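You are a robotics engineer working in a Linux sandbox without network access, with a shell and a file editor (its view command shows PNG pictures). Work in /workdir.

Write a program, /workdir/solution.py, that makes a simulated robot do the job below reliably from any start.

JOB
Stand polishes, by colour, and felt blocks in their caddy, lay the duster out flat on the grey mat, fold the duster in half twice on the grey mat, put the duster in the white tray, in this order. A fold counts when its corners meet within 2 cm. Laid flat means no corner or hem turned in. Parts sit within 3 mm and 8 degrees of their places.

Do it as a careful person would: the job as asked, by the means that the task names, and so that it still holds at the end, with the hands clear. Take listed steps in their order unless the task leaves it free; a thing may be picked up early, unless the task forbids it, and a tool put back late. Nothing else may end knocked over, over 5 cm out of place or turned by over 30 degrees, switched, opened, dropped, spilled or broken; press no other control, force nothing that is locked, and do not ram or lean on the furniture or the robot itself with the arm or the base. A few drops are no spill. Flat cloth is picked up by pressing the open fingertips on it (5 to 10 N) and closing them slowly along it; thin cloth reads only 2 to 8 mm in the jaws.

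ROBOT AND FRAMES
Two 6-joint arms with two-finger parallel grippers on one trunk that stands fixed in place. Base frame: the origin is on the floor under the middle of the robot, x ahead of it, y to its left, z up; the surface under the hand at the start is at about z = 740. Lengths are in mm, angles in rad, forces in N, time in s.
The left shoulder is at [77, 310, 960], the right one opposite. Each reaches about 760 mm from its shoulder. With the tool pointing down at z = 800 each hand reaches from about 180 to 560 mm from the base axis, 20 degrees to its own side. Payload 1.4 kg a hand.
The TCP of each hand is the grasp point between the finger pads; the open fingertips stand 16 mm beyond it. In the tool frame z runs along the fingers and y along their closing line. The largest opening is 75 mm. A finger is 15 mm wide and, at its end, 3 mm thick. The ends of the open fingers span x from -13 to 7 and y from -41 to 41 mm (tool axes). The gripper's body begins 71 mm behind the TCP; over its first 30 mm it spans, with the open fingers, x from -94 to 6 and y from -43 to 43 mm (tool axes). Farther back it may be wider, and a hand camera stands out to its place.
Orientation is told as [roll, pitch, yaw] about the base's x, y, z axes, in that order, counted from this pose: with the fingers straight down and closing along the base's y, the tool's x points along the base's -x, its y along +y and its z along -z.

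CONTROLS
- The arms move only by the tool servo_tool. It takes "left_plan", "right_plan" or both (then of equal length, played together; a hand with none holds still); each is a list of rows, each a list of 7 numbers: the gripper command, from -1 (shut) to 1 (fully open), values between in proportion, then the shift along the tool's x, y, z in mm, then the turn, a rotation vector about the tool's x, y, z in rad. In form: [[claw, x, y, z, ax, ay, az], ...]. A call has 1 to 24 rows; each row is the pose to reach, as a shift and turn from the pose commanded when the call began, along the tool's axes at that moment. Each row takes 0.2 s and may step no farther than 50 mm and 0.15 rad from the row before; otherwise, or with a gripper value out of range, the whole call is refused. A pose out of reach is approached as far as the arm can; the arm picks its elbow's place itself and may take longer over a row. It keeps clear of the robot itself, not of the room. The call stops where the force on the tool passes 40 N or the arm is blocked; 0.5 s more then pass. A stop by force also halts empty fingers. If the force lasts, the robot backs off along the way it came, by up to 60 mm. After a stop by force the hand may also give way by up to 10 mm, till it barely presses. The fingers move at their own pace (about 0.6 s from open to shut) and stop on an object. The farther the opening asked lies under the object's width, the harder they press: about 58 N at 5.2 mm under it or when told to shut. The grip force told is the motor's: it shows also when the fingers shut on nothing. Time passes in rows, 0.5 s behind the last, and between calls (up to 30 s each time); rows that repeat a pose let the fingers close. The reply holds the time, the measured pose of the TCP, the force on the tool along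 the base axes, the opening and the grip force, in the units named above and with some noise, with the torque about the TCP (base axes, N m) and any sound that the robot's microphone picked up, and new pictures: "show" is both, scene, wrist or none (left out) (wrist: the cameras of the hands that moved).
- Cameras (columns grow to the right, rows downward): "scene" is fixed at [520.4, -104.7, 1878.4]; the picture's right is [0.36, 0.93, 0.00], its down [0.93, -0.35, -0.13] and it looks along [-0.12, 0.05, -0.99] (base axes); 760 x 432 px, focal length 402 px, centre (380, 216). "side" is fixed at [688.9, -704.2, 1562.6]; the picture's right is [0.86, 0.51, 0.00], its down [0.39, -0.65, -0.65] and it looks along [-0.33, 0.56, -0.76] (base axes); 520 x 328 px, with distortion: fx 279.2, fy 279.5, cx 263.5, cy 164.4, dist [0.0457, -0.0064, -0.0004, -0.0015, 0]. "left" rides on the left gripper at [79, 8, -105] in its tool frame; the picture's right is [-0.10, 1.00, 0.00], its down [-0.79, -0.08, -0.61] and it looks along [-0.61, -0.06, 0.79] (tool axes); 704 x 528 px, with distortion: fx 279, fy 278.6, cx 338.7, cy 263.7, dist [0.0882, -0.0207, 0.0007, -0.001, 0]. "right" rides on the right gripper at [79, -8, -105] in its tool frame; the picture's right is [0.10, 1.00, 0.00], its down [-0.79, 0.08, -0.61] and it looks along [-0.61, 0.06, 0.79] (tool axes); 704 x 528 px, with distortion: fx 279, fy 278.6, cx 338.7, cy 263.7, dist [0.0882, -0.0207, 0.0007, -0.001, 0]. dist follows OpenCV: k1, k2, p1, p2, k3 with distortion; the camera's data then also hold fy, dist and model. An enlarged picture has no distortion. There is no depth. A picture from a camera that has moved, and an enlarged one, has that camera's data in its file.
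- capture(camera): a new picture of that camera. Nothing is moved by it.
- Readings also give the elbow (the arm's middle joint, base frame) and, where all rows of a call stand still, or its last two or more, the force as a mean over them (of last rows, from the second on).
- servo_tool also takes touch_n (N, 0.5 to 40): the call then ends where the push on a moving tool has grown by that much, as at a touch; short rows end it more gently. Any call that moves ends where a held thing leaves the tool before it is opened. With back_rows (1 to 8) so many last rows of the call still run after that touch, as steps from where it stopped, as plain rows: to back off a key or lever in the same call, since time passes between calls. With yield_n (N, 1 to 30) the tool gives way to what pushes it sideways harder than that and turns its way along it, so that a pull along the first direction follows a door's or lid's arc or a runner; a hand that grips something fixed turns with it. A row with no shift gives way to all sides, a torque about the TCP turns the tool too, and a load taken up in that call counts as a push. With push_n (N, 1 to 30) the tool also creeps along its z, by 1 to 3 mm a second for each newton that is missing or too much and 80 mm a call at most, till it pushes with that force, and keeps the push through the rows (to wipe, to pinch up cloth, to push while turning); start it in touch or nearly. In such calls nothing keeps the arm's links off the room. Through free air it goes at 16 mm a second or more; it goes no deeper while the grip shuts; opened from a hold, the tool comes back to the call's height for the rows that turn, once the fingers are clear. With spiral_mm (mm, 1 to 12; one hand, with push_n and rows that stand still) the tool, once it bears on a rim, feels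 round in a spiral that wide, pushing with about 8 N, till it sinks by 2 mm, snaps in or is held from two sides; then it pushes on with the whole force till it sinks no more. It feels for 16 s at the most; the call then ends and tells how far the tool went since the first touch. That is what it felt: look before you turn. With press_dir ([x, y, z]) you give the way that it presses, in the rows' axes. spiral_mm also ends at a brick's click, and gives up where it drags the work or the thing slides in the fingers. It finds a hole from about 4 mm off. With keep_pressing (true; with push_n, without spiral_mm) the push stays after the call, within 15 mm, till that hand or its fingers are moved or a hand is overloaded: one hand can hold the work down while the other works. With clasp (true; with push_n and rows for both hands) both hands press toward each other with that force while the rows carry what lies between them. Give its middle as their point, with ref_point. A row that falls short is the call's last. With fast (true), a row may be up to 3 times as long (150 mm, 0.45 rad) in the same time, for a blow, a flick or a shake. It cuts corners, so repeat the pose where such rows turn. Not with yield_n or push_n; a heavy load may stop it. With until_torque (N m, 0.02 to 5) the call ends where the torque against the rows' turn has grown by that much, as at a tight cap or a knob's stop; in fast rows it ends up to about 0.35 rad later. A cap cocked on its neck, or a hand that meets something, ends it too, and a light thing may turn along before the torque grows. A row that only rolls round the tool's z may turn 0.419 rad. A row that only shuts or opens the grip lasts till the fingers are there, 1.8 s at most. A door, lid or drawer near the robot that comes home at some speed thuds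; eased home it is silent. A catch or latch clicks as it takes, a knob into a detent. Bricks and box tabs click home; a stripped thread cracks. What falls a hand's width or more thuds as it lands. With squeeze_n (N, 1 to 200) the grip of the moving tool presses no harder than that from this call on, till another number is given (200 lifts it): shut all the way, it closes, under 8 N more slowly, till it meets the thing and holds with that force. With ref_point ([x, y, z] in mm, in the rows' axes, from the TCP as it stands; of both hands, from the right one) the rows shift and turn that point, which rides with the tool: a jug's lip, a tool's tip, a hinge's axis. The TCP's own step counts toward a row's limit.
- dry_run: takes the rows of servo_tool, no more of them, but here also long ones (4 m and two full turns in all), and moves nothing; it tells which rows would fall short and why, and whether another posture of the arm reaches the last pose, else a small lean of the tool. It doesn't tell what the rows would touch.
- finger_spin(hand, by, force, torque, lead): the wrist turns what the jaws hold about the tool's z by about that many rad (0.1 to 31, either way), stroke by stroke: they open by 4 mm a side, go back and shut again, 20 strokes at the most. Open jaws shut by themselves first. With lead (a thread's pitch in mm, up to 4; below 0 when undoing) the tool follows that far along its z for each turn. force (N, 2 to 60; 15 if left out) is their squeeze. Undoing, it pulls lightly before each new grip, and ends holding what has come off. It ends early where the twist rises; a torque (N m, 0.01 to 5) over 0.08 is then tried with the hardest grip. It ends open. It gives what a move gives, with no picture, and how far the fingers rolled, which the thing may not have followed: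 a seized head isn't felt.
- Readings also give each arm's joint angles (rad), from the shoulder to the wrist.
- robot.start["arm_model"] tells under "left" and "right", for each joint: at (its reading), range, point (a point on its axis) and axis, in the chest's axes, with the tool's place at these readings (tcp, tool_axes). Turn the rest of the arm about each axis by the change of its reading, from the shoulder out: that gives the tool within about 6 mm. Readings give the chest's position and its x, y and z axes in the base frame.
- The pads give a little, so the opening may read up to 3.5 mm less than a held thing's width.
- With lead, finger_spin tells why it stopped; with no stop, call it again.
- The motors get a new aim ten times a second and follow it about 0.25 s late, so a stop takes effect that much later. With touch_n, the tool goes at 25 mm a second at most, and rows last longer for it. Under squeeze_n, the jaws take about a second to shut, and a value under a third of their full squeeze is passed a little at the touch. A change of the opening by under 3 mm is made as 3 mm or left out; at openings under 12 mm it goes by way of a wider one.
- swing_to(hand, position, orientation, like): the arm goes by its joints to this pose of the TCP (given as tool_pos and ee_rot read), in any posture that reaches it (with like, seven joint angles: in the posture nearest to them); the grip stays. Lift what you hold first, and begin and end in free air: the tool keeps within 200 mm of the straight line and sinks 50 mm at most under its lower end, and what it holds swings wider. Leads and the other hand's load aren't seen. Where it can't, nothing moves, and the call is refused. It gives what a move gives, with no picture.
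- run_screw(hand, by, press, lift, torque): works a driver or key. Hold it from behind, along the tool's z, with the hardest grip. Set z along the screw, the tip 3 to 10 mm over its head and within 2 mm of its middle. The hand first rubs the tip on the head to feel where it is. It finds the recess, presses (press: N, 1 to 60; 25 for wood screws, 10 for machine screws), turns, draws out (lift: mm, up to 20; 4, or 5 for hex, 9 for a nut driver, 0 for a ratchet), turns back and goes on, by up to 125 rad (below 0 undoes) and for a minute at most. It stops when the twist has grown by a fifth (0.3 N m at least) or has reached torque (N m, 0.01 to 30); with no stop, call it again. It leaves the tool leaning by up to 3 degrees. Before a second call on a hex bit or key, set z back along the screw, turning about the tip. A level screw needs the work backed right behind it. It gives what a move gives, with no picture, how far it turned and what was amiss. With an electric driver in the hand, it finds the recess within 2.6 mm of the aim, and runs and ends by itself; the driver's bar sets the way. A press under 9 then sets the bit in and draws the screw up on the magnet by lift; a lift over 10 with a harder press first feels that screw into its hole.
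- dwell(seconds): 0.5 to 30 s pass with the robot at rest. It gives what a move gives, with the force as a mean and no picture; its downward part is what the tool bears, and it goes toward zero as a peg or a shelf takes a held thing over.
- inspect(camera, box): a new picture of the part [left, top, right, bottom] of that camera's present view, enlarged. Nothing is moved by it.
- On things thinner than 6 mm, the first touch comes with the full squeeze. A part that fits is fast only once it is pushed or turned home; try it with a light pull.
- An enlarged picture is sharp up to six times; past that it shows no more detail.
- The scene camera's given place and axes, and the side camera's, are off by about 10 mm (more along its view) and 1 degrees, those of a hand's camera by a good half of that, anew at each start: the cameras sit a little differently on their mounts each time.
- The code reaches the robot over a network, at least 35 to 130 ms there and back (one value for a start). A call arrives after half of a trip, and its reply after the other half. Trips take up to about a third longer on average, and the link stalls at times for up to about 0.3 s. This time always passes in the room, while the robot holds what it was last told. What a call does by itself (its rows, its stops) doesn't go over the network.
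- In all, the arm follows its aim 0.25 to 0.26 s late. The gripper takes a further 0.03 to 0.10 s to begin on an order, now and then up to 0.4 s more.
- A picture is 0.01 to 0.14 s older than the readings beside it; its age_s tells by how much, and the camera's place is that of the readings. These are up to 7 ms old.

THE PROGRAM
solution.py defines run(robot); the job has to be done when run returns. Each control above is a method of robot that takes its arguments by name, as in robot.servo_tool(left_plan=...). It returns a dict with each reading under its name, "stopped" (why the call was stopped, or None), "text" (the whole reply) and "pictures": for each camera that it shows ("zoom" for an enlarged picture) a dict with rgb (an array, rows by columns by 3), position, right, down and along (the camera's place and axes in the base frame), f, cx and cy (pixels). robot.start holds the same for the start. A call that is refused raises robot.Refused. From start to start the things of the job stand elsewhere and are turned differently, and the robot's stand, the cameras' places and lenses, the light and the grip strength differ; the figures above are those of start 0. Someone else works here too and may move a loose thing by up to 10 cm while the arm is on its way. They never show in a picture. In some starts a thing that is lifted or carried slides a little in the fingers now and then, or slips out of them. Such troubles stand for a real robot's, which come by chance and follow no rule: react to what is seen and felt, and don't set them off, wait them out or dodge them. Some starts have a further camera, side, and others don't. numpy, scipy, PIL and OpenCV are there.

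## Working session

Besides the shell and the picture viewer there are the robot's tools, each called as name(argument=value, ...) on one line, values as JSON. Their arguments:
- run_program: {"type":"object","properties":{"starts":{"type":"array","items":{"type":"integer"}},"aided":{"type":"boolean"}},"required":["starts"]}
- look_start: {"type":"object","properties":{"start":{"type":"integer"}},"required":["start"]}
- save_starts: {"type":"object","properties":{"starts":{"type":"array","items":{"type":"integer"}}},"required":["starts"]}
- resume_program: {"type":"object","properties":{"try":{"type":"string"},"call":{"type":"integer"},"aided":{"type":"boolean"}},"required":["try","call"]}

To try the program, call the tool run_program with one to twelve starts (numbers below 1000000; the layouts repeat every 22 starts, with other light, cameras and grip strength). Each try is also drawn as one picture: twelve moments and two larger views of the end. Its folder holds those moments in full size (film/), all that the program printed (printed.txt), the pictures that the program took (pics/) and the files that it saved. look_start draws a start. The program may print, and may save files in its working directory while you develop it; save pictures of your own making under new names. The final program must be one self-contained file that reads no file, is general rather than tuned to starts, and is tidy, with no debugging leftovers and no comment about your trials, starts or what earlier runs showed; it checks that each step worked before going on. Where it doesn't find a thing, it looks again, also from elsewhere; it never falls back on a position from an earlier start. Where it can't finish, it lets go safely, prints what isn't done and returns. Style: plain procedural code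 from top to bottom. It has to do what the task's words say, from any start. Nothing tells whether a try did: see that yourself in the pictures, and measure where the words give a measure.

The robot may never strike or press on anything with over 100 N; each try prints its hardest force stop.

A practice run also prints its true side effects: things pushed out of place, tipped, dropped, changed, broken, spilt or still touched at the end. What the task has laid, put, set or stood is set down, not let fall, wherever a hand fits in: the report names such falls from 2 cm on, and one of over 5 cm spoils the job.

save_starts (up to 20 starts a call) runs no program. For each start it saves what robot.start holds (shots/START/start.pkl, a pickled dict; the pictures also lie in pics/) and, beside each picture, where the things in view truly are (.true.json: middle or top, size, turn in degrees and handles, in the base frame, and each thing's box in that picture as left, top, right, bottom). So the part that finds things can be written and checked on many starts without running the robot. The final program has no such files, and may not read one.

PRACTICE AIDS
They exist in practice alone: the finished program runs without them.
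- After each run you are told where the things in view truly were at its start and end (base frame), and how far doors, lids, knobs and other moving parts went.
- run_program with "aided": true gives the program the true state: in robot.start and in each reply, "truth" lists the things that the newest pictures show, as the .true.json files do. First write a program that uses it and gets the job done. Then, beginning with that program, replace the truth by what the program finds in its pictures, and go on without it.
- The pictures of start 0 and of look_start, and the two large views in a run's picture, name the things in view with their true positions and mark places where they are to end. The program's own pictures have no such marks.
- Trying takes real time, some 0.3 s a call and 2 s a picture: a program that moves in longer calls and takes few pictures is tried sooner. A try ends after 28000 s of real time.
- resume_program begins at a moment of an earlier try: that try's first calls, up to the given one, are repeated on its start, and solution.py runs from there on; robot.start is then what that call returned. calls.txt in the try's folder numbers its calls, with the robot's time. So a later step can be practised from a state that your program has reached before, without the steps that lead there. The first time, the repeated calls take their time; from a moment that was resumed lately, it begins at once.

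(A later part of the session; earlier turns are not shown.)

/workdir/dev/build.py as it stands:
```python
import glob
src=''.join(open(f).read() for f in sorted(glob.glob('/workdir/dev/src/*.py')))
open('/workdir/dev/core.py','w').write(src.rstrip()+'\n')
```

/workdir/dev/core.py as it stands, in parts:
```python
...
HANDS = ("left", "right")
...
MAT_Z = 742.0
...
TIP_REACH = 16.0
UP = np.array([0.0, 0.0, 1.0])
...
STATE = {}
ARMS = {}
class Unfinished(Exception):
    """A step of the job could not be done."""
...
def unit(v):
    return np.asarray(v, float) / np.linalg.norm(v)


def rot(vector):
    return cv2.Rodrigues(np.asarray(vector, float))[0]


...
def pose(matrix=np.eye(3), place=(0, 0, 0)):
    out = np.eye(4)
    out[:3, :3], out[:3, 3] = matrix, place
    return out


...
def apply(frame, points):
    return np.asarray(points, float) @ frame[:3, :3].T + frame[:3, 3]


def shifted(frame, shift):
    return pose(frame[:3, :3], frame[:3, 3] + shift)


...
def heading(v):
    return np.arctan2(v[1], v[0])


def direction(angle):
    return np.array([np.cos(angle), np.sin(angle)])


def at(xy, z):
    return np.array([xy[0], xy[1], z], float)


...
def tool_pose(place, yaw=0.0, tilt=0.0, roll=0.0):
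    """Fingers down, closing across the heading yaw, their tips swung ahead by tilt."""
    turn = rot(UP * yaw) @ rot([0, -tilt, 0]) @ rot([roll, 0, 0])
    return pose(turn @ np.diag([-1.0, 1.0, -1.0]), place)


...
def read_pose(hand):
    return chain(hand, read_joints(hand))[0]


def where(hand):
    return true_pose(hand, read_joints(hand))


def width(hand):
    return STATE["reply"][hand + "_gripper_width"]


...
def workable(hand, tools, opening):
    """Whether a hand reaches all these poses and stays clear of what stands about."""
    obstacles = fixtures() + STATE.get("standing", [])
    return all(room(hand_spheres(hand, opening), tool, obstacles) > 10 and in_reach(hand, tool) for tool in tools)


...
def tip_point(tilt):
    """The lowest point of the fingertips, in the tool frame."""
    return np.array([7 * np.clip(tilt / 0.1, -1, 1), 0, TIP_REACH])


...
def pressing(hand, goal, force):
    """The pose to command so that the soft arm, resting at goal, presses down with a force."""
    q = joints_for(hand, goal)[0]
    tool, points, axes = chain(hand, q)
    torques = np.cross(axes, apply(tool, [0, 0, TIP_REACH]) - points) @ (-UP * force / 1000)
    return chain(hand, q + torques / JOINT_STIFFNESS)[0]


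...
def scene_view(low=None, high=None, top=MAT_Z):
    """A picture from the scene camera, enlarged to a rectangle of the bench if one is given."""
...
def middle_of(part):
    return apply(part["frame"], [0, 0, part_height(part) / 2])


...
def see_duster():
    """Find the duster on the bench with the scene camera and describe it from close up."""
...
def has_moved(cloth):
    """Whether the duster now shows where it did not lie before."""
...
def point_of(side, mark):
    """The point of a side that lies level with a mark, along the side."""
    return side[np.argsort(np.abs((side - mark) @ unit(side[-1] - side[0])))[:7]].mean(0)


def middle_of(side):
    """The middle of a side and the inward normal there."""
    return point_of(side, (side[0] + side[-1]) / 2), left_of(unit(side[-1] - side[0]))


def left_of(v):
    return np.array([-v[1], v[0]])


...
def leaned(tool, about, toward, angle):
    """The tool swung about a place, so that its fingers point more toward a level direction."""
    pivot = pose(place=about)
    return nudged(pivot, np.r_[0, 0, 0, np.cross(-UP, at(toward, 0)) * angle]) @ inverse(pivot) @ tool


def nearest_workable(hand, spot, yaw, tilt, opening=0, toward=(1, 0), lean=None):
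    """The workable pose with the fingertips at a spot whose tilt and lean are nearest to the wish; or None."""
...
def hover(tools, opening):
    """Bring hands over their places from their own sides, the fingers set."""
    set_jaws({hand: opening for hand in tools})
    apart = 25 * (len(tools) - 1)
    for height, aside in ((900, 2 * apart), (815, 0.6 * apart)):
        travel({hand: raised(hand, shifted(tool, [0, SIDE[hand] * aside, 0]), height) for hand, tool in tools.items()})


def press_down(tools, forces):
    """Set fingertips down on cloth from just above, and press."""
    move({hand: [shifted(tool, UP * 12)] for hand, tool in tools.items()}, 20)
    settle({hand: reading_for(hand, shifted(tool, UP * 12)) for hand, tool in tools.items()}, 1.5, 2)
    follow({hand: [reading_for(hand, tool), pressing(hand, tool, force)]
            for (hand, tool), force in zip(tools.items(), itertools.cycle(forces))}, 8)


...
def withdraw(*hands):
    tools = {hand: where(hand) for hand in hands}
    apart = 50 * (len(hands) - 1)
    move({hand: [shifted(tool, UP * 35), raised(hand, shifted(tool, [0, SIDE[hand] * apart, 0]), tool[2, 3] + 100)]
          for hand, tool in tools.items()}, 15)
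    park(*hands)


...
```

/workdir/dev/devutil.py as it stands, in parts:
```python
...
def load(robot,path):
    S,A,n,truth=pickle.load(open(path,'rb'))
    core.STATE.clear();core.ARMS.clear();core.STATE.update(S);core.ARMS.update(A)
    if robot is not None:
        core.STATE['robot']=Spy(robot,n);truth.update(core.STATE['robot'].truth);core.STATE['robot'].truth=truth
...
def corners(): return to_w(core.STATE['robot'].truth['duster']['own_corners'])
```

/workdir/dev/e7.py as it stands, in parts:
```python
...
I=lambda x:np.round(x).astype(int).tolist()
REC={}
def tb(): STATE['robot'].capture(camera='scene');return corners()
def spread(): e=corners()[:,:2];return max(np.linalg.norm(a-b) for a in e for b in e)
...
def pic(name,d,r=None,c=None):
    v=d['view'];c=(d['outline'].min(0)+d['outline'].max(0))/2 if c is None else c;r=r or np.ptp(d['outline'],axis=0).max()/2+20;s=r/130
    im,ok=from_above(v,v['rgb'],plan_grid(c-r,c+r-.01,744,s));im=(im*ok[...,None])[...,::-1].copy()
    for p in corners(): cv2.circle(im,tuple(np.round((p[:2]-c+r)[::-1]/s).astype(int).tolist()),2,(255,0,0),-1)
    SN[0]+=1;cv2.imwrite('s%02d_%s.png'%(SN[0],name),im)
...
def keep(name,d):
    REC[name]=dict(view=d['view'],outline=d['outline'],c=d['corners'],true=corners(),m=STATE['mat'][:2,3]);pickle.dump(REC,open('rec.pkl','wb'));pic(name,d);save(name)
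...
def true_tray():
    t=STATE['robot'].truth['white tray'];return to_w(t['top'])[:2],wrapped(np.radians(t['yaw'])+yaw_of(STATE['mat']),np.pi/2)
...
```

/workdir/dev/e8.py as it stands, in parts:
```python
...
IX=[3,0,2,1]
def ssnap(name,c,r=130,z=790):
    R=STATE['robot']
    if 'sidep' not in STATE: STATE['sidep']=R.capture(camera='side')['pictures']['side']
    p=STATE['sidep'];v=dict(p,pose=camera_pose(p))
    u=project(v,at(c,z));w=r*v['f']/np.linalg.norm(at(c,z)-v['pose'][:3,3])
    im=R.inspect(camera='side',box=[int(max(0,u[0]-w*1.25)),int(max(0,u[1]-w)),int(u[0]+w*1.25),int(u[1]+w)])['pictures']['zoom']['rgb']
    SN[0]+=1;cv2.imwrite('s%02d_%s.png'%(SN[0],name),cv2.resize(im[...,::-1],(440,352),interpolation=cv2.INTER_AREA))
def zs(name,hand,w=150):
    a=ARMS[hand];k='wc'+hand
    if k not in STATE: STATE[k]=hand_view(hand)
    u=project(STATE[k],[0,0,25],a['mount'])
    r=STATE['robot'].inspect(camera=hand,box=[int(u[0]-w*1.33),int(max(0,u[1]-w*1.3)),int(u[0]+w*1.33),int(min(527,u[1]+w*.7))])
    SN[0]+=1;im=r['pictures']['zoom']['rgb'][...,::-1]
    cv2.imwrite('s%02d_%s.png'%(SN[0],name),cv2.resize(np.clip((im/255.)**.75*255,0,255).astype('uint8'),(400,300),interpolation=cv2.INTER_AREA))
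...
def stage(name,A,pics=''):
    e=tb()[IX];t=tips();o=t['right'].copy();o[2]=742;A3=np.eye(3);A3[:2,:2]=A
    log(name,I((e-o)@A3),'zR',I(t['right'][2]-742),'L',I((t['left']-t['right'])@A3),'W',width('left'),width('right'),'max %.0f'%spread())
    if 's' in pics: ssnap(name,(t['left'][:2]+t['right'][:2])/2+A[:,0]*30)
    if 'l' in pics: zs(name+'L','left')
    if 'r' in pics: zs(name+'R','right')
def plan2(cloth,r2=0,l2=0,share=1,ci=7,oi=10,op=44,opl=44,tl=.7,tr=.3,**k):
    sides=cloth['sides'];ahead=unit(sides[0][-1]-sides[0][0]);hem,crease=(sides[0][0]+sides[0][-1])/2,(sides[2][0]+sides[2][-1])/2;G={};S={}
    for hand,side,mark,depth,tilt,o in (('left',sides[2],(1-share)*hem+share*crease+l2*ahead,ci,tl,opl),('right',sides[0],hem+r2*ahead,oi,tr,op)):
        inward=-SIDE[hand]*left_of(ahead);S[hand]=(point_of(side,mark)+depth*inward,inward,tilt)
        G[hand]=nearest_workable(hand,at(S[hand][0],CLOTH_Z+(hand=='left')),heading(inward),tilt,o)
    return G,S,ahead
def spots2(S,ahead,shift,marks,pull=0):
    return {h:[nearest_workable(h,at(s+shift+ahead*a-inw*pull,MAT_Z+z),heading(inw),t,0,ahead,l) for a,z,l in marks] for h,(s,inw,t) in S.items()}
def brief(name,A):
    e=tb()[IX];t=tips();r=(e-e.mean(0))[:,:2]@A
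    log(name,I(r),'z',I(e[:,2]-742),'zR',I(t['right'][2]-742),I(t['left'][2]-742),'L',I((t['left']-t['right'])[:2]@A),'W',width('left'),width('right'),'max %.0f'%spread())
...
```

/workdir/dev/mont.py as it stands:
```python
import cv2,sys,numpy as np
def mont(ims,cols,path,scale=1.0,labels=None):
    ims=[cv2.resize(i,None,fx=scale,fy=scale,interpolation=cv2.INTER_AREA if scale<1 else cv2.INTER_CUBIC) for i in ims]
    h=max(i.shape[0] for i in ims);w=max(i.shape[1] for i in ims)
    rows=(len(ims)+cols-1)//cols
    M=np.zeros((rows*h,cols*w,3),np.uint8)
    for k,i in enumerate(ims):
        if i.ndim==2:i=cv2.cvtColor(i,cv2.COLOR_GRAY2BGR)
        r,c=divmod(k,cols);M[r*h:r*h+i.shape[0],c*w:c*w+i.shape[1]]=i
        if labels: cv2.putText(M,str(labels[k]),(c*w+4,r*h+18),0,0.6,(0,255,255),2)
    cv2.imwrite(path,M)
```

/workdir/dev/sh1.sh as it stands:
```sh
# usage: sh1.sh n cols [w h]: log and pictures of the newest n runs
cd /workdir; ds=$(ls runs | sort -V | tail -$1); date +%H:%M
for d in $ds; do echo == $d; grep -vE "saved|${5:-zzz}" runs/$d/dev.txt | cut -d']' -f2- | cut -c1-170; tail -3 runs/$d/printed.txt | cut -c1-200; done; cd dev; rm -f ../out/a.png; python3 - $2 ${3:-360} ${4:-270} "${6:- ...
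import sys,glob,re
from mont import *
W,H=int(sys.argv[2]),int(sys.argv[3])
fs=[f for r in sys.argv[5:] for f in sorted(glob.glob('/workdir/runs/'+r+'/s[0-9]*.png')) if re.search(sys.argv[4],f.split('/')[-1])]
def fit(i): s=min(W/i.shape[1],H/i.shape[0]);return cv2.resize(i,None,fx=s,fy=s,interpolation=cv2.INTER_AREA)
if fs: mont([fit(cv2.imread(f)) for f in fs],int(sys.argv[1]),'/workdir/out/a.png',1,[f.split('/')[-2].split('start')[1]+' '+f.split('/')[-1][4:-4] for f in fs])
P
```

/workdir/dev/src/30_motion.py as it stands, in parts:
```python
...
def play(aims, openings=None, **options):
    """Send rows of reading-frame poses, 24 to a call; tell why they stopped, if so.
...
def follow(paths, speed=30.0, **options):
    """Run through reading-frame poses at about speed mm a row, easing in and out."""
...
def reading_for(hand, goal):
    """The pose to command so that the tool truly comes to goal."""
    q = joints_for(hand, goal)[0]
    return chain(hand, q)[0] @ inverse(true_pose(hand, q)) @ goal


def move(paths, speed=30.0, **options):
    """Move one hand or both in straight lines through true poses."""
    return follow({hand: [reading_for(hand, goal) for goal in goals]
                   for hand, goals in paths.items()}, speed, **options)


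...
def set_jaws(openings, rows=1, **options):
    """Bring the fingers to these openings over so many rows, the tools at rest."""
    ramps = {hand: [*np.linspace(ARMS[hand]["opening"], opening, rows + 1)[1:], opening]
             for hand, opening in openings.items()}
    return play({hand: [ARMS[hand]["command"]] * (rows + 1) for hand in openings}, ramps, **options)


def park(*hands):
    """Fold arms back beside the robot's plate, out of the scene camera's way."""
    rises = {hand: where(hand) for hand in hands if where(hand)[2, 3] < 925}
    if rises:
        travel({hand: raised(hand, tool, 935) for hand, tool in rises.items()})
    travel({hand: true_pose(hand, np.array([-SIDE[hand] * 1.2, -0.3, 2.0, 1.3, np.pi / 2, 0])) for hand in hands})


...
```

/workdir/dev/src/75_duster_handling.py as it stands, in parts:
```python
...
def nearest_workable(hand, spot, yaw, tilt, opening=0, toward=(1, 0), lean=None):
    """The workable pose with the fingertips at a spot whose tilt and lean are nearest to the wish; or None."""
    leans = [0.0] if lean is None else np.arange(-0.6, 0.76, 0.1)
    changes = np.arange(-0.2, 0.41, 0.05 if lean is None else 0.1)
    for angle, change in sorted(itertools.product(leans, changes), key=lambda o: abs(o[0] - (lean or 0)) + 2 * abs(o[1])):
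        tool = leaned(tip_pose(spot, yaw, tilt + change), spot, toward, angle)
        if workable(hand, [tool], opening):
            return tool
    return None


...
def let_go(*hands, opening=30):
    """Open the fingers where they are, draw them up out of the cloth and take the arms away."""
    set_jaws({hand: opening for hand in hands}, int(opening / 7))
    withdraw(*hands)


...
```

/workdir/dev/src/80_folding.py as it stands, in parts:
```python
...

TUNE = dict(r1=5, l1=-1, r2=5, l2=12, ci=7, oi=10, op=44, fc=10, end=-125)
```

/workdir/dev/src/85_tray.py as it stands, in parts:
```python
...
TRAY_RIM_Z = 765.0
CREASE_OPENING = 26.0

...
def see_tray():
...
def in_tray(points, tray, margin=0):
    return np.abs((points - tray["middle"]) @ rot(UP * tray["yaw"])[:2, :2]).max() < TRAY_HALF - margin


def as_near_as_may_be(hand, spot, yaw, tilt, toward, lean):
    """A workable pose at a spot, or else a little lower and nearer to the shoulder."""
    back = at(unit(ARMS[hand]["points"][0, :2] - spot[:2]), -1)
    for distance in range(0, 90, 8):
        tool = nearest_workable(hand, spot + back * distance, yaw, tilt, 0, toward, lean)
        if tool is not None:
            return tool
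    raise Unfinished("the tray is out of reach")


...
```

```bash
cd /workdir/dev && sh sh1.sh 1 4 380 300
```

```text
09:02
== 074_start9
 press [[-146, -2, 1], [-147, -7, 6], [151, 1, 1], [149, 0, 3]] zR 3 L [7, 124, 3] W 44.3 43.9 max 298
 shut [[-129, 1, 1], [-134, -1, 6], [134, 2, 1], [137, 2, 2]] zR 3 L [11, 123, 3] W 1.9 2.9 max 271
 hang [[-7, -5, 22], [-15, -7, 24], [3, 8, 20], [19, -4, 33]] zR 160 L [5, 119, 3] W 1.9 2.7 max 34
 mid [[-8, 3], [-11, -6], [10, 5], [9, -2]] z [1, 1, 4, 13] zR 54 58 L [5, 119] W 1.9 2.7 max 24
 DOWN [0.3, 0.3, 0] [[2, 3], [-11, -8], [6, 5], [3, -1]] z [1, 1, 1, 3] zR 15 19 L [6, 118] W 1.9 2.7 max 22
 hang [[5, -4, 22], [0, -8, 20], [12, 7, 22], [14, -6, 40]] zR 156 L [3, 123, 6] W 1.9 2.7 max 19
 mid [[-1, 3], [-8, -7], [11, 8], [-2, -5]] z [2, 1, 1, 4] zR 57 57 L [3, 120] W 1.9 2.7 max 24
 DOWN [1.2, 0.3, 0] [[-1, 4], [-5, -7], [9, 7], [-3, -5]] z [2, 1, 1, 5] zR 14 20 L [5, 119] W 1.9 2.7 max 21
 hang [[9, -7, 22], [1, -17, 21], [21, 13, 25], [29, -1, 39]] zR 156 L [2, 119, 0] W 1.9 2.7 max 36
 mid [[-2, -4], [-8, -14], [9, 14], [1, 4]] z [2, 1, 1, 4] zR 56 57 L [2, 118] W 1.9 2.7 max 32
 DOWN [1.2, 1.2, 0] [[-1, -4], [-6, -13], [8, 13], [-1, 4]] z [3, 1, 1, 5] zR 15 14 L [2, 118] W 1.7 2.7 max 30
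 hang [[6, 7, 15], [5, 4, 12], [11, 13, 14], [17, 6, 26]] zR 151 L [7, 119, 14] W 1.7 2.5 max 13
 mid [[-1, 4], [-8, -3], [7, 4], [2, -4]] z [2, 1, 1, 3] zR 57 57 L [5, 120] W 1.7 2.5 max 17
 DOWN [0.8, 0.3, 0] [[-1, 3], [-5, -4], [6, 4], [0, -4]] z [2, 1, 1, 5] zR 14 21 L [7, 116] W 1.7 2.5 max 14
 hang [[4, -4, 22], [3, -7, 19], [15, 6, 24], [19, -8, 40]] zR 156 L [7, 120, 8] W 1.9 2.5 max 18
 mid [[2, 4], [-5, -3], [8, 6], [-4, -6]] z [1, 1, 1, 5] zR 56 58 L [6, 120] W 1.9 2.5 max 17
 DOWN [1.2, 0.3, 30] [[0, 2], [-4, -4], [8, 6], [-4, -5]] z [2, 1, 1, 6] zR 15 20 L [5, 117] W 1.9 2.5 max 16
 hang [[-2, -10, 25], [-3, -11, 26], [1, 6, 23], [7, -6, 37]] zR 163 L [3, 120, 1] W 1.9 2.5 max 17
 mid [[0, 3], [-5, -1], [6, 3], [0, -6]] z [1, 1, 1, 4] zR 56 59 L [3, 119] W 1.9 2.5 max 12
 DOWN [0.3, 0.3, 30] [[-2, 1], [-5, -4], [6, 5], [1, -2]] z [1, 1, 1, 4] zR 19 21 L [2, 116] W 1.9 2.5 max 14
 hang [[13, -11, 21], [12, -15, 20], [15, 3, 20], [18, -13, 40]] zR 155 L [3, 120, -1] W 1.9 2.5 max 18
 mid [[0, 3], [-4, -4], [9, 8], [-6, -6]] z [2, 1, 1, 5] zR 57 57 L [3, 120] W 1.9 2.5 max 21
 DOWN [1.2, 0.6, 15] [[0, 1], [-3, -6], [8, 9], [-6, -4]] z [2, 1, 1, 6] zR 16 17 L [1, 118] W 1.9 2.5 max 19
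 end [[0, 2], [-3, -6], [8, 9], [-6, -5]] z [2, 1, 1, 7] zR 236 240 L [-36, 627] W 29.4 30.0 max 19
```

View /workdir/out/a.png

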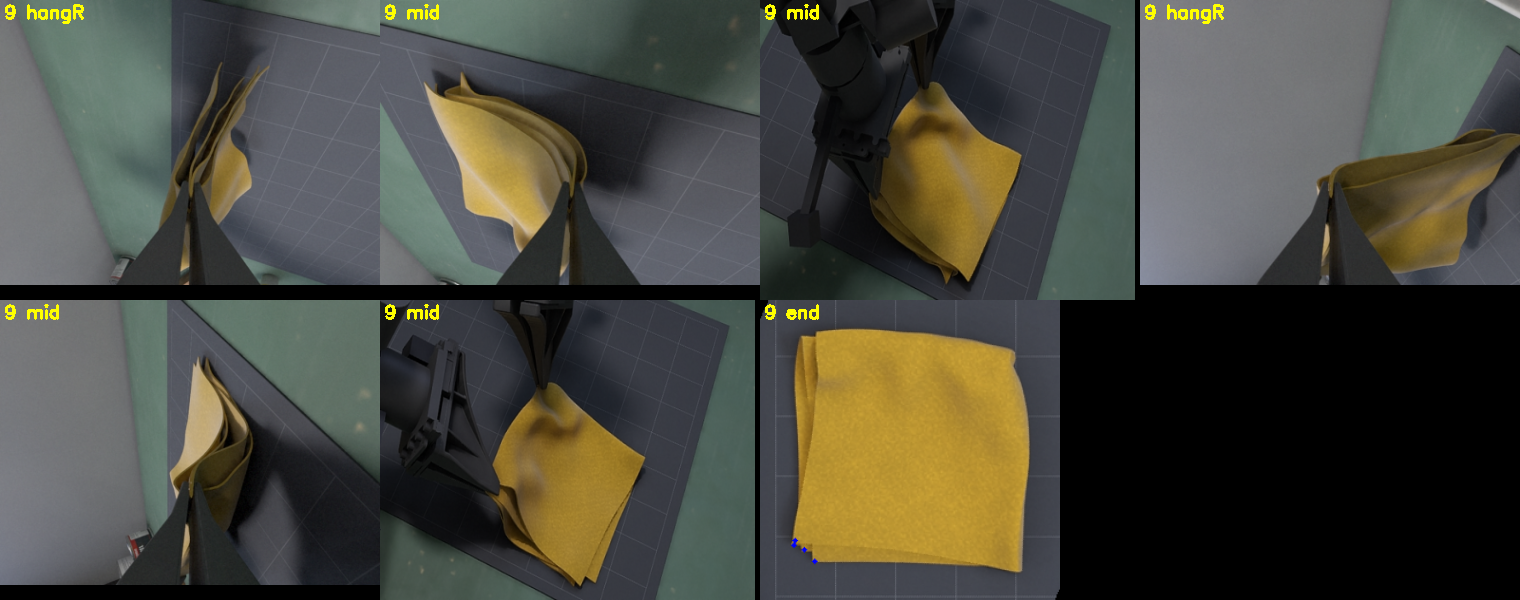

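```bash
cd /workdir/dev && tail -2 ../runs/074_start9/calls.txt | cut -c1-100; grep -n "def tool_pose" -A12 src/*.py | cut -d- -f3- | head -20; cat >> e8.py <<'P'
def scoop_pose(hand,spot,inward,lean,opening,flip=1,tilt=0):
    tool=leaned(tool_pose([0,0,0],heading(flip*left_of(inward)),tilt),np.zeros(3),inward,lean)
    edges=[apply(tool,[tip_point(tilt)[0],s*(opening/2+3),TIP_REACH]) for s in (1,-1)]
    return shifted(tool,spot-min(edges,key=lambda e:e[2]))
def scoop(d,lean=.75,op=30,deep=22,pin=False,force=3,flip=1,look=True,frac=.5,tilt=0):
    side=d['sides'][3];edge=point_of(side,side[0]*(1-frac)+side[-1]*frac);inw=left_of(unit(side[-1]-side[0]));A=np.array([inw,left_of(inw)]).T;h='right'
    P=lambda a,z=0,o=op:scoop_pose(h,at(edge+inw*a,MAT_Z+z),inw,lean,o,flip,tilt)
    log('scoop ok',[workable(h,[P(a)],op) for a in (-12,deep)])
    if pin:
        T=nearest_workable('left',at(edge+inw*95+left_of(inw)*15,CLOTH_Z+5),heading(-left_of(inw)),.6,0);hover({'left':T},0);press_down({'left':T},[5])
    c0=tb()[IX];hover({h:P(-12)},op);press_down({h:P(-12)},[force])
    follow({h:[pressing(h,P(deep),force)]},5);c1=tb()[IX];log('pushed',I((c1-c0)[:,:2]@A),'tip',I((where(h)[:3,3]-P(deep)[:3,3])))
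    if look: zs('in',h,120);ssnap('in',edge,70,750)
    os_=np.linspace(op,0,9)[1:];play({h:[pressing(h,P(deep,max(0,5-o/3),max(o,4)),force*.5) for o in os_]+[pressing(h,P(deep,5,4),0)]*2},{h:[*os_,0,0]})
    if look: zs('shut',h,120)
    if pin: withdraw('left')
    move({h:[P(deep,25,4)]},8);log('scooped',width(h),I((tb()[IX]-c0)[:,:2]@A))
    return P,A,edge,inw
P
cat > ../solution.py <<'P'
import sys,os; sys.path.insert(0,'/workdir/dev')
from e8 import *
@guarded
def run(robot):
    load(robot,'/workdir/runs/071_start9/turned.pkl');LIMIT[0]=700;STATE['reply']=robot.start
    for h in HANDS: ARMS[h]['command']=read_pose(h);ARMS[h]['opening']=30
    for pin in (False,True):
        d=see_duster();P,A,edge,inw=scoop(d,pin=pin);h='right'
        move({h:[P(50,70,4),P(100,165,4)]},12);stage('hang',A);zs('hang',h,170);ssnap('hang',edge+inw*100,130,830)
        move({h:[P(135,150,4),P(110,110,4),P(65,65,4),P(25,22,4),P(15,4,4)]},12);brief('down',A)
        set_jaws({h:20},4);move({h:[P(-15,4,20),P(-25,50,20)]},8);park(h);brief('off',A);pic('off',see_duster())
P
```

```text
231 448.1 s inspect
232 448.2 s capture
src/10_geometry.py:67:def tool_pose(place, yaw=0.0, tilt=0.0, roll=0.0):
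    """Fingers down, closing across the heading yaw, their tips swung ahead by tilt."""
    turn = rot(UP * yaw) @ rot([0, -tilt, 0]) @ rot([roll, 0, 0])
    return pose(turn @ np.diag([-1.0, 1.0, -1.0]), place)


def yaw_of(tool):
    return heading(tool[:3, 1]) - np.pi / 2


def squared_up(matrix):
    u, _, v = np.linalg.svd(matrix)
    return u @ v
```

resume_program(try="074_start9", call=232, aided=true)

```text
start 9: the program ran to its end; ended at 541 s after 72 calls; force stops 0; side effects: none; picture: runs/075_start9/film.png
truly, at the start (base frame, mm): polish caddy middle [543.0, 451.0, 757.0], turned -108.0 degrees; coarse polish middle [373.0, 373.0, 786.0], turned -140.0 degrees; medium polish middle [405.0, 307.0, 786.0], turned -84.0 degrees; fine polish middle [308.0, 565.0, 786.0], turned -32.0 degrees; felt block middle [340.0, 494.0, 772.0], turned 58.0 degrees; felt block middle [278.0, 361.0, 772.0], turned 131.0 degrees; duster middle [349.0, -351.0, 741.0], its own corners [[188.0, -199.0, 735.0], [197.0, -501.0, 741.0], [501.0, -496.0, 741.0], [491.0, -195.0, 742.0]], 100% lying open; grey mat top [425.0, 70.0, 742.0], turned -90.0 degrees; white tray top [657.0, -248.0, 744.0], turned -89.0 degrees
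truly, at the end (base frame, mm): polish caddy middle [543.0, 451.0, 757.0], turned -108.0 degrees; coarse polish middle [373.0, 373.0, 786.0], turned -140.0 degrees; medium polish middle [405.0, 307.0, 786.0], turned -84.0 degrees; fine polish middle [308.0, 565.0, 786.0], turned -32.0 degrees; felt block middle [340.0, 494.0, 772.0], turned 58.0 degrees; felt block middle [278.0, 361.0, 772.0], turned 131.0 degrees; duster middle [455.0, -17.0, 749.0], its own corners [[519.0, -97.0, 743.0], [528.0, -80.0, 748.0], [538.0, -74.0, 743.0], [531.0, -84.0, 743.0]], 28% lying open; grey mat top [425.0, 70.0, 742.0], turned -90.0 degrees; white tray top [657.0, -248.0, 744.0], turned -89.0 degrees
```

```bash
cd /workdir/dev && sh sh1.sh 1 6 300 240
```

```text
09:16
== 075_start9
 scoop ok [True, True]
 pushed [[0, 0], [0, 0], [0, 0], [0, 0]] tip [-21, 4, 0]
 scooped 6.7 [[-2, 2], [-2, 2], [-3, 4], [-3, 5]]
 hang [[2, -42, 30], [-13, -44, 30], [25, -37, 33], [23, -43, 42]] zR 164 L [-417, 496, 76] W 29.4 6.7 max 38
 down [[1, 0], [-10, -14], [9, 11], [0, 3]] z [1, 1, 1, 6] zR 11 240 L [-334, 494] W 29.4 6.7 max 30
 off [[1, 1], [-10, -14], [9, 10], [0, 3]] z [1, 1, 1, 5] zR 240 240 L [-69, 626] W 29.4 20.6 max 30
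 scoop ok [True, True]
 call 197 servo_tool stopped: None ['right hand out of reach, approached as far as the arm can: row 8 (row 8: the arm would meet the other arm; short by 11.0 mm and 0.035
 pushed [[0, 0], [0, 0], [0, 0], [0, 0]] tip [-47, -3, 1]
 scooped 0.0 [[-1, 3], [-1, 3], [-1, 3], [-2, 5]]
 hang [[65, -55, 1], [53, -68, 1], [72, -45, 1], [62, -51, 6]] zR 168 L [-348, 524, 74] W 0.0 0.0 max 30
 down [[2, 0], [-10, -13], [9, 10], [-1, 4]] z [1, 1, 1, 6] zR 21 242 L [-254, 516] W 0.0 0.0 max 30
 off [[2, 0], [-10, -13], [9, 10], [-1, 4]] z [1, 1, 1, 6] zR 262 242 L [0, 631] W 0.0 20.2 max 30
```

View /workdir/out/a.png

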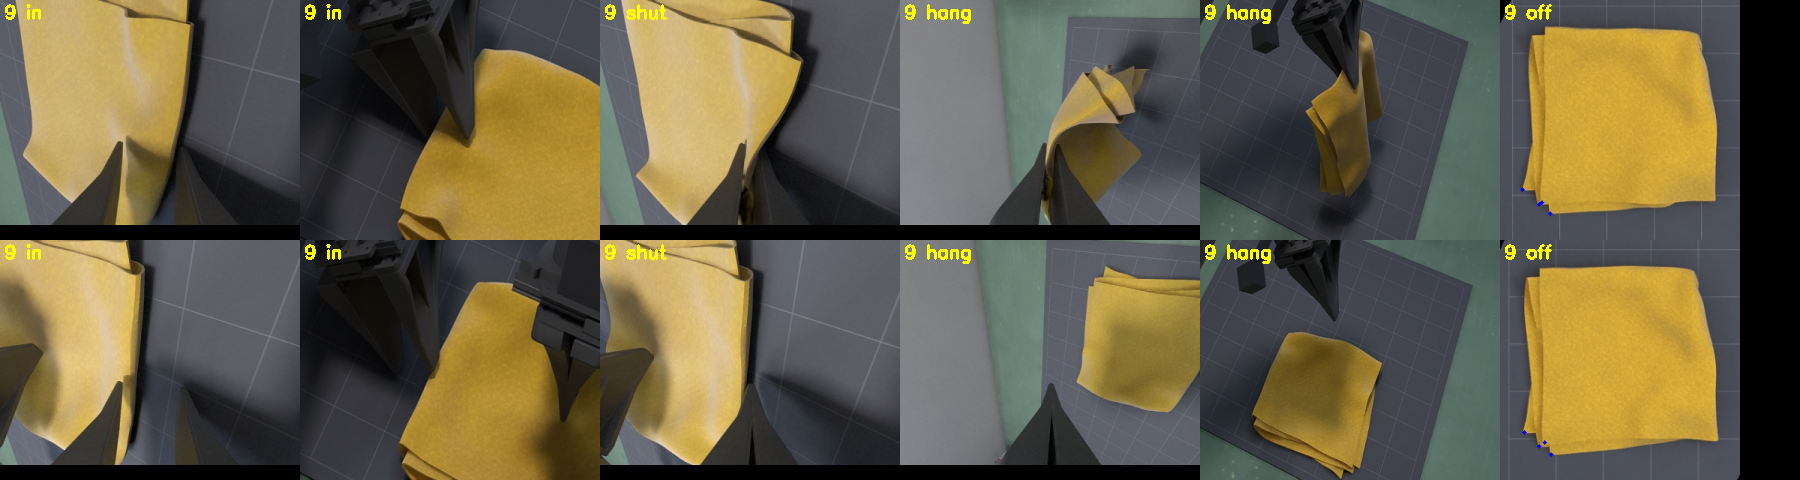

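```bash
cd /workdir/dev && cp -r src old/src_c9 && python3 - <<'P'
import re
p='src/75_duster_handling.py';s=open(p).read()
s=s.replace("leans = [0.0] if lean is None else np.arange(-0.6, 0.76, 0.1)","leans = [0.0] if lean is None else np.arange(-0.6, 1.45, 0.1)")
open(p,'w').write(s)
p='src/80_folding.py';s=open(p).read()
s=s.replace("r1=5, l1=-1","r1=2, l1=2")
open(p,'w').write(s)
p='src/85_tray.py';s=open(p).read()
s=s[:s.index("def as_near_as_may_be")]+'''def scooping(spot, toward, lean, opening=4.0):
    """The right hand leaning toward a level direction, the tip of its lower finger at a spot."""
    tool = leaned(tool_pose([0, 0, 0], heading(left_of(toward))), np.zeros(3), toward, lean)
    tips = apply(tool, [[0, side * (opening / 2 + 3), TIP_REACH] for side in (1, -1)])
    return shifted(tool, spot - tips[tips[:, 2].argmin()])


def carrying(spot, toward, lean):
    """The workable scooping pose at a spot whose lean and heading are nearest to the wish."""
    for more, turn in sorted(itertools.product(np.arange(-0.3, 0.31, 0.05), np.arange(-0.4, 0.41, 0.1)),
                             key=lambda o: abs(o[0]) + 1.5 * abs(o[1])):
        tool = scooping(spot, direction(heading(toward) + turn), lean + more)
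        if workable("right", [tool], 0):
            return tool
    raise Unfinished("the duster cannot be carried within reach")


def scoop_up(cloth, edge, inward):
    """Slide a finger under the last crease and close on all layers; tell whether they are held."""
    def grip(depth, height, opening):
        return scooping(at(edge + depth * inward, MAT_Z + height), inward, SCOOP_LEAN, opening)

    hover({"right": grip(-14, 0, SCOOP_OPENING)}, SCOOP_OPENING)
    if has_moved(cloth):
        withdraw("right")
        return False
    press_down({"right": grip(-14, 0, SCOOP_OPENING)}, [TUNE["sf"]])
    follow({"right": [pressing("right", grip(TUNE["deep"], 0, SCOOP_OPENING), TUNE["sf"])]}, 6)
    log_scoop(grip(TUNE["deep"], 0, SCOOP_OPENING))
    openings = [*np.linspace(SCOOP_OPENING, 0, 9)[1:], 0, 0]
    play({"right": [reading_for("right", grip(TUNE["deep"], max(0, 5 - opening / 3), max(opening, 4))) for opening in openings]},
         {"right": openings})
    move({"right": [grip(TUNE["deep"], 25, 4)]}, 8)
    log_scoop(grip(TUNE["deep"], 25, 4))
    if width("right") > 3:
        return True
    move({"right": [grip(TUNE["deep"], 4, 4)]}, 8)
    slip_out()
    return False


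def slip_out():
    """Open the right hand and draw it back from under the cloth."""
    set_jaws({"right": 18}, 4)
    move({"right": [where("right") @ pose(place=[0, 0, -35])]}, 7)
    withdraw("right")


def carry_to_tray(cloth, tray):
    """Carry the folded duster by its last crease, and lay it into the tray from the far side."""
    edge, inward = middle_of(cloth["sides"][3])
    way = direction(tray["yaw"])
    lean = TUNE["tl"]
    ascent = [carrying(at(edge + far * inward, MAT_Z + high), inward, min(lean, most))
              for far, high, most in ((55, 75, 1.05), (95, 135, 1.5), (115, 195, 1.5))]
    descent = [carrying(at(tray["middle"] + far * way, MAT_Z + high), way, min(lean, most))
               for far, high, most in ((88, 195, 1.5), (84, 160, 1.5), (66, 132, 1.5), (38, 105, 1.5), (0, 78, 1.3),
                                       (-32, 50, 1.05), (-50, 26, 0.8), (-58, 7, 0.55))]
    if scoop_up(cloth, edge, inward):
        move({"right": ascent}, 12)
        log_hang()
        move({"right": descent[:1]}, 16)
        move({"right": descent[1:]}, 11)
        slip_out()
'''
s=s.replace("CREASE_OPENING = 26.0","SCOOP_OPENING = 30.0\nSCOOP_LEAN = 0.75")
open(p,'w').write(s)
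P
sed -i 's/^TUNE = dict(/TUNE = dict(sf=1, deep=24, tl=1.3, /' src/80_folding.py; python3 build.py; cat >> e8.py <<'P'
def log_scoop(T): log('scoop',I(where('right')[:3,3]-T[:3,3]),width('right'))
core.log_scoop=log_scoop
def slot(tag):
    import os
    for k in range(99):
        try: os.close(os.open('/workdir/dev/q/%s_%d'%(tag,k),os.O_CREAT|os.O_EXCL));return k
        except FileExistsError: pass
        except OSError: return int(np.random.default_rng().integers(99))
def record(name,c,r=190,**k):
    v=scene_view(c-r,c+r);tb();REC[name]=dict(view=v,true=corners(),m=STATE['mat'][:2,3],tools={h:where(h) for h in HANDS},W={h:width(h) for h in HANDS},**k);pickle.dump(REC,open('rec.pkl','wb'))
def spots4(S,ahead,shift,marks,dz=0):
    return {h:[nearest_workable(h,at(s+shift+ahead*m[0],MAT_Z+m[1]+(h=='left')*dz*min(1,m[1]/100)),heading(inw),t,0,ahead,m[2] if h=='right' else m[3]) for m in marks] for h,(s,inw,t) in S.items()}
def lab4(variants,**k):
    d=see_duster();G,S,ax=plan2(d,**k);A=np.array([ax,left_of(ax)]).T;op={'left':k.get('opl',44),'right':k.get('op',44)};c0=tb()[IX][:,:2]@A
    shift=np.array([STATE['mat'][0,3]-25-d['middle'][0],0])
    hover(G,44);set_jaws(op);press_down(G,[k.get('fl',10),k.get('fr',7)]);set_jaws({h:0 for h in G},int(max(op.values())/4.5))
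    move({h:[shifted(T,UP*15)] for h,T in G.items()},10);record('pinch2',d['middle'],ax=ax,S=S,c=d['corners'])
    move(spots2(S,ax,0*shift,[(0,53,0),(20,108,.1)]),12)
    for n,(lr,ll,drag,dz) in enumerate(variants):
        move(spots4(S,ax,shift,[(150+drag,165,.3,.3)],dz),12)
        if n==0:
            e=tb()[IX];t=tips();v=e-t['right'];log('P',k,'TB0',I([c0[1]-c0[0],c0[3]-c0[2]]),'len',I(np.linalg.norm(v,axis=1)),'lat',I(v[:,:2]@A[:,1]),'W',width('left'),width('right'))
        move(spots4(S,ax,shift,[(150+drag,155,lr,ll),(145+drag,135,lr,ll),(118+drag*.7,112,lr,ll),(75+drag*.3,85,lr,ll),(40,55,min(lr,1.1),min(ll,1.1)),(17,28,min(lr,.8),min(ll,.8)),(3,11,min(lr,.5),min(ll,.5))],dz),12)
        record('down%d'%n,d['middle']+shift+ax*75,130,p=(lr,ll,drag,dz));e=corners()[IX]
        log('D',lr,ll,drag,dz,I((e-e.mean(0))[:,:2]@A),'max %.0f'%spread())
        if n<len(variants)-1: move(spots4(S,ax,shift,[(40,70,.3,.3),(110,135,.3,.3)],dz),14)
    let_go(*HANDS);d=see_duster();keep('fold2',d);log('F2 max %.0f'%spread())
def step3():
    for n in range(2):
        d=see_duster();tray=see_tray();t=true_tray()
        carry_to_tray(d,tray);d=see_duster();e=corners();t2=true_tray();R=rot(UP*t2[1])[:2,:2];o=(d['outline']-t2[0])@R
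        log('TR',TUNE['tl'],'max %.1f'%spread(),I((e-e.mean(0))[IX,:2]@R),'z',I(e[:,2]-744),'box',I([o.min(0),o.max(0)]),'moved',I(t2[0]-t[0]));keep('tray',d)
        if in_tray(d['middle'],tray): break
def log_hang(): z=tb();log('hang',I(z[IX,2]-742),width('right'))
core.log_hang=log_hang
P
cat > ../solution.py <<'P'
import sys,os; sys.path.insert(0,'/workdir/dev')
from e8 import *
@guarded
def run(robot):
    load(robot,'/workdir/runs/071_start9/turned.pkl');LIMIT[0]=700;STATE['reply']=robot.start
    for h in HANDS: ARMS[h]['command']=read_pose(h);ARMS[h]['opening']=30
    log('slot',slot('a'));step3()
P
OMP_NUM_THREADS=1 python3 - <<'P'
from e8 import *
import glob,time
for s in (0,4,7,9,10,12,17,20):
    load(None,'/workdir/runs/071_start%d/turned.pkl'%s);truth=pickle.load(open('/workdir/runs/071_start%d/turned.pkl'%s,'rb'))[3]
    STATE['robot']=type('R',(),dict(truth=truth));m,yaw=true_tray();way=direction(yaw);o=[]
    for far,high,most in ((88,195,1.5),(84,160,1.5),(66,132,1.5),(38,105,1.5),(0,78,1.3),(-32,50,1.05),(-50,26,.8),(-58,7,.55)):
        try: T=carrying(at(m+far*way,742+high),way,min(1.3,most));o.append('%.2f/%.1f'%(np.arccos(-T[2,2]),heading(T[:2,2])-yaw))
        except Unfinished: o.append('--')
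    print(s,I(m),I(np.degrees(yaw)),*o)
P
```

```text
0 [664, -398] 13 1.30/-0.0 1.30/-0.0 1.30/-0.0 1.30/-0.0 1.30/-0.0 1.05/-0.0 0.80/-0.0 0.55/-0.0
4 [612, -343] -3 1.30/-0.0 1.30/-0.0 1.30/-0.0 1.30/-0.0 1.30/-0.0 1.05/-0.0 0.80/-0.0 0.55/-0.0
7 [684, -214] 26 1.30/-0.0 1.30/-0.0 1.30/-0.0 1.30/-0.0 1.30/-0.0 1.05/-0.0 0.80/-0.0 0.55/-0.0
9 [660, -224] 1 1.30/-0.0 1.30/-0.0 1.30/-0.0 1.30/-0.0 1.30/-0.0 1.05/-0.0 0.80/-0.0 0.55/-0.0
10 [587, -208] -4 1.30/-0.0 1.30/-0.0 1.30/-0.0 1.30/-0.0 1.30/-0.0 1.05/-0.0 0.80/-0.0 0.55/-0.0
12 [677, -257] 9 1.30/-0.0 1.30/-0.0 1.30/-0.0 1.30/-0.0 1.30/-0.0 1.05/-0.0 0.80/-0.0 0.55/-0.0
17 [641, -170] 7 1.30/-0.0 1.30/-0.0 1.30/-0.0 1.30/-0.0 1.30/-0.0 1.05/-0.0 0.80/-0.0 0.55/-0.0
20 [686, -273] 11 1.30/-0.0 1.30/-0.0 1.30/-0.0 1.30/-0.0 1.30/-0.0 1.05/-0.0 0.80/-0.0 0.55/-0.0
```

resume_program(try="074_start9", call=232, aided=true)

```text
start 9: the program ran to its end; ended at 520 s after 47 calls; force stops 0; side effects: none; picture: runs/076_start9/film.png
truly, at the start (base frame, mm): polish caddy middle [543.0, 451.0, 757.0], turned -108.0 degrees; coarse polish middle [373.0, 373.0, 786.0], turned -140.0 degrees; medium polish middle [405.0, 307.0, 786.0], turned -84.0 degrees; fine polish middle [308.0, 565.0, 786.0], turned -32.0 degrees; felt block middle [340.0, 494.0, 772.0], turned 58.0 degrees; felt block middle [278.0, 361.0, 772.0], turned 131.0 degrees; duster middle [349.0, -351.0, 741.0], its own corners [[188.0, -199.0, 735.0], [197.0, -501.0, 741.0], [501.0, -496.0, 741.0], [491.0, -195.0, 742.0]], 100% lying open; grey mat top [425.0, 70.0, 742.0], turned -90.0 degrees; white tray top [657.0, -248.0, 744.0], turned -89.0 degrees
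truly, at the end (base frame, mm): polish caddy middle [543.0, 451.0, 757.0], turned -108.0 degrees; coarse polish middle [373.0, 373.0, 786.0], turned -140.0 degrees; medium polish middle [405.0, 307.0, 786.0], turned -84.0 degrees; fine polish middle [308.0, 565.0, 786.0], turned -32.0 degrees; felt block middle [340.0, 494.0, 772.0], turned 58.0 degrees; felt block middle [278.0, 361.0, 772.0], turned 131.0 degrees; duster middle [653.0, -242.0, 749.0], its own corners [[720.0, -333.0, 746.0], [718.0, -303.0, 751.0], [733.0, -294.0, 747.0], [723.0, -318.0, 749.0]], 29% lying open; grey mat top [425.0, 70.0, 742.0], turned -90.0 degrees; white tray top [657.0, -248.0, 744.0], turned -89.0 degrees
```

```bash
cd /workdir/dev && sh sh1.sh 1 6 400 400
```

```text
09:21
== 076_start9
 slot 0
 scoop [-7, 2, 1] 30.0
 scoop [2, -3, 0] 2.9
 TR 1.3 max 18.9 [[2, 0], [-2, -8], [8, 8], [-7, 0]] z [-1, 5, -1, 0] box [[-264, 150], [-102, 303]] moved [0, 0]
 scoop [-5, -2, 1] 29.8
 scoop [1, -4, -3] 3.8
 hang [74, 65, 75, 93] 3.8
 TR 1.3 max 41.1 [[-1, -6], [-4, -21], [10, 18], [-5, 9]] z [2, 7, 3, 5] box [[-80, -87], [77, 86]] moved [0, 0]
```

View /workdir/out/a.png

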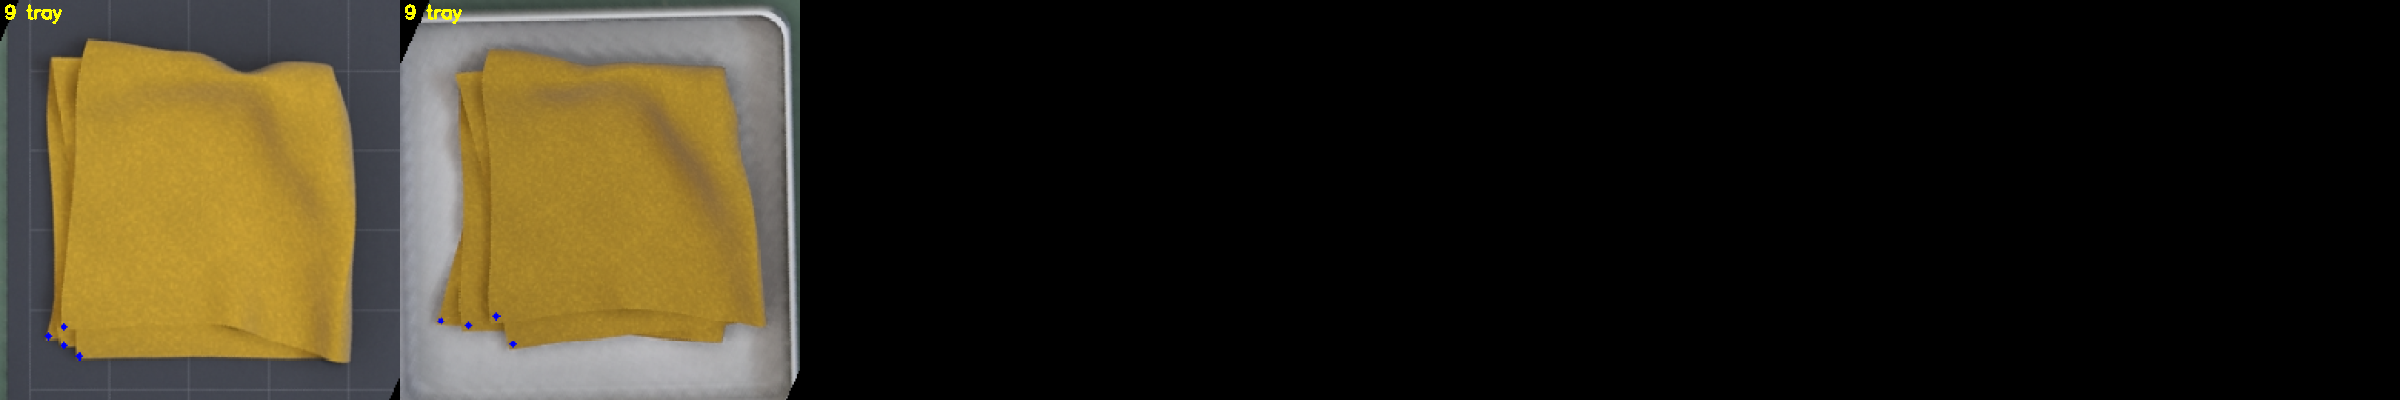

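```bash
cd /workdir/dev && sed -n 51,90p e6.py; cat ../runs/070*/dev.txt | cut -c1-160 | tail -14; grep -n "def in_reach" -A14 src/20_arm.py
```

```text
def clamp(op=26,ins=5,roll=.2,force=7,tilt=.65,z=746,h='right',look=True):
    d=see_duster();side=d['sides'][3];p,inw=edge_at(side,np.linalg.norm(side[-1]-side[0])/2);st=at(p+inw*ins,z);yaw=heading(inw)+np.pi/2
    G=leaned(tip_pose(st,yaw,tilt),st,inw,roll);assert workable(h,[G],op)
    c0=tb();hover({h:G},op);press_down({h:G},force)
    if look: zs('press',h)
    set_jaws({h:0},int(op/4));c1=tb();w=width(h);move({h:[shifted(G,UP*12)]},8)
    log('CL',op,ins,roll,'W',w,width(h),'moved',I((c1-c0)@inw))
    if look: zs('up',h)
    return st,inw,yaw
def hangback(st,inw,yaw,tilt=.65,lean=.3,h='right'):
    T=lambda x,z,l:leaned(tip_pose(at(st[:2]+inw*x,742+z),yaw,tilt),at(st[:2]+inw*x,742+z),inw,l)
    move({h:[T(10,45,.1),T(50,100,0),T(120,150,0),T(180,175,0)]},12);tb();z=corners();log('hang',I(z-z.mean(0)),I(z[:,2].min()-742),width(h));wsnap('hang',h)
    move({h:[T(175,140,.1),T(137,118,.2),T(91,87,lean),T(49,52,lean),T(19,22,lean),T(0,11,lean)]},12);let_go(h);park(h);log('down',*rel());csnap('down')
def slide(goal,turn,h='right',op=66,force=5):
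    d=see_duster();c=d['middle'];c0=tb();best=None
    for y0 in np.arange(-1.6,1.6,.2):
        try: path=[next(T for T in (tip_pose(at(c+(goal-c)*s,747),y0+turn*s,t) for t in (.3,.4,.2,.5,.1,.6,0,-.1,-.2)) if workable(h,[T],op)) for s in np.linspace(0,1,9)]
        except StopIteration: continue
        sc=min(joint_margin(h,joints_for(h,T)[0]) for T in path)
        if best is None or sc>best[0]: best=(sc,y0,path)
    path=best[2];hover({h:path[0]},op);press_down({h:path[0]},force);follow({h:[pressing(h,T,force) for T in path[1:]]},8)
    move({h:[path[-1],shifted(path[-1],UP*35)]},8);park(h);d=see_duster();log('SL',np.round(best[:2],2).tolist(),I(d['middle']-goal),round(np.degrees(turn_of(d['corners']))),*rel(1));csnap('slid')
def clamp2(op=26,ins=5,roll=.2,force=7,tilt=.65,z=746,h='right',look=True):
    d=see_duster();side=d['sides'][0];p,inw=edge_at(side,np.linalg.norm(side[-1]-side[0])/2);st=at(p+inw*ins,z);yaw=heading(inw)-np.pi/2
    G=leaned(tip_pose(st,yaw,tilt),st,inw,roll);assert workable(h,[G],op)
    c0=tb();hover({h:G},op);press_down({h:G},force)
    if look: zs('press',h)
    set_jaws({h:0},int(op/4));c1=tb();w=width(h);move({h:[shifted(G,UP*12)]},8)
    log('CL',op,ins,roll,'W',w,width(h),'moved',I((c1-c0)@inw))
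    if look: zs('up',h)
    return st,inw,yaw
[173 306] 0 [[-9, 2], [4, -8], [6, -4], [-2, 10]] 19.0
[191 341] SL [0.26, -0.6] [-14, -10] -25 [[-5, -7], [8, 2], [7, 4], [-11, 2]] 19.0
[193 341] saved slid
[208 360] CL 26 5 0.2 W 2.8 2.8 moved [-12, -13, -12, -12]
[211 364] call 211 servo_tool stopped: None ["right hand out of reach, approached as far as the arm can: row 13 (row 13: the arm can't take that pose from this 
[212 364] hang [[-4, -5, -1], [8, 3, 3], [7, 4, -1], [-12, -1, -1]] 1 2.5
[214 365] call 214 servo_tool stopped: None ["right hand out of reach, approached as far as the arm can: row 1 (row 1: the arm can't take that pose from this po
[223 378] down [[-4, -4], [9, 2], [8, 4], [-12, -2]] 21.2
[239 401] CL 36 6 0.5 W 2.0 2.0 moved [-1, -4, -1, -1]
[242 405] call 242 servo_tool stopped: None ["right hand out of reach, approached as far as the arm can: row 16 (row 16: the arm can't take that pose from this 
[243 406] call 243 servo_tool stopped: None ["right hand out of reach, approached as far as the arm can: row 1 (row 1: the arm can't take that pose from this po
[244 406] hang [[-4, -3, -1], [8, -2, 2], [8, 5, -1], [-12, 1, 0]] 1 2.0
[246 407] call 246 servo_tool stopped: None ["right hand out of reach, approached as far as the arm can: row 2 (row 2: the arm can't take that pose from this po
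[255 421] down [[-4, -4], [8, 0], [8, 4], [-12, 0]] 20.6
100:def in_reach(hand, tool, margin=0.04):
101-    wrist = apply(tool, WRIST) - ARMS[hand]["points"][0]
102-    radial = at(unit(wrist[:2]), 0)
103-    last_link = unit(radial * (tool[:3, 2] @ radial) + UP * tool[2, 2])
104-    if np.linalg.norm(wrist - 74 * last_link - 20 * radial - 41 * UP) > 540:
105-        return False
106-    q, reached = joints_for(hand, tool)
107-    return reached and joint_margin(hand, q) > margin
108-
109-
110-def read_joints(hand):
111-    reply = STATE["reply"]
112-    q = np.array(reply[hand + "_joint angles"])[JOINTS]
113-    tool = chain(hand, q)[0]
114-    place = 0.3 * tool[:3, 3] + 0.7 * np.array(reply[hand + "_tool_pos"])
```

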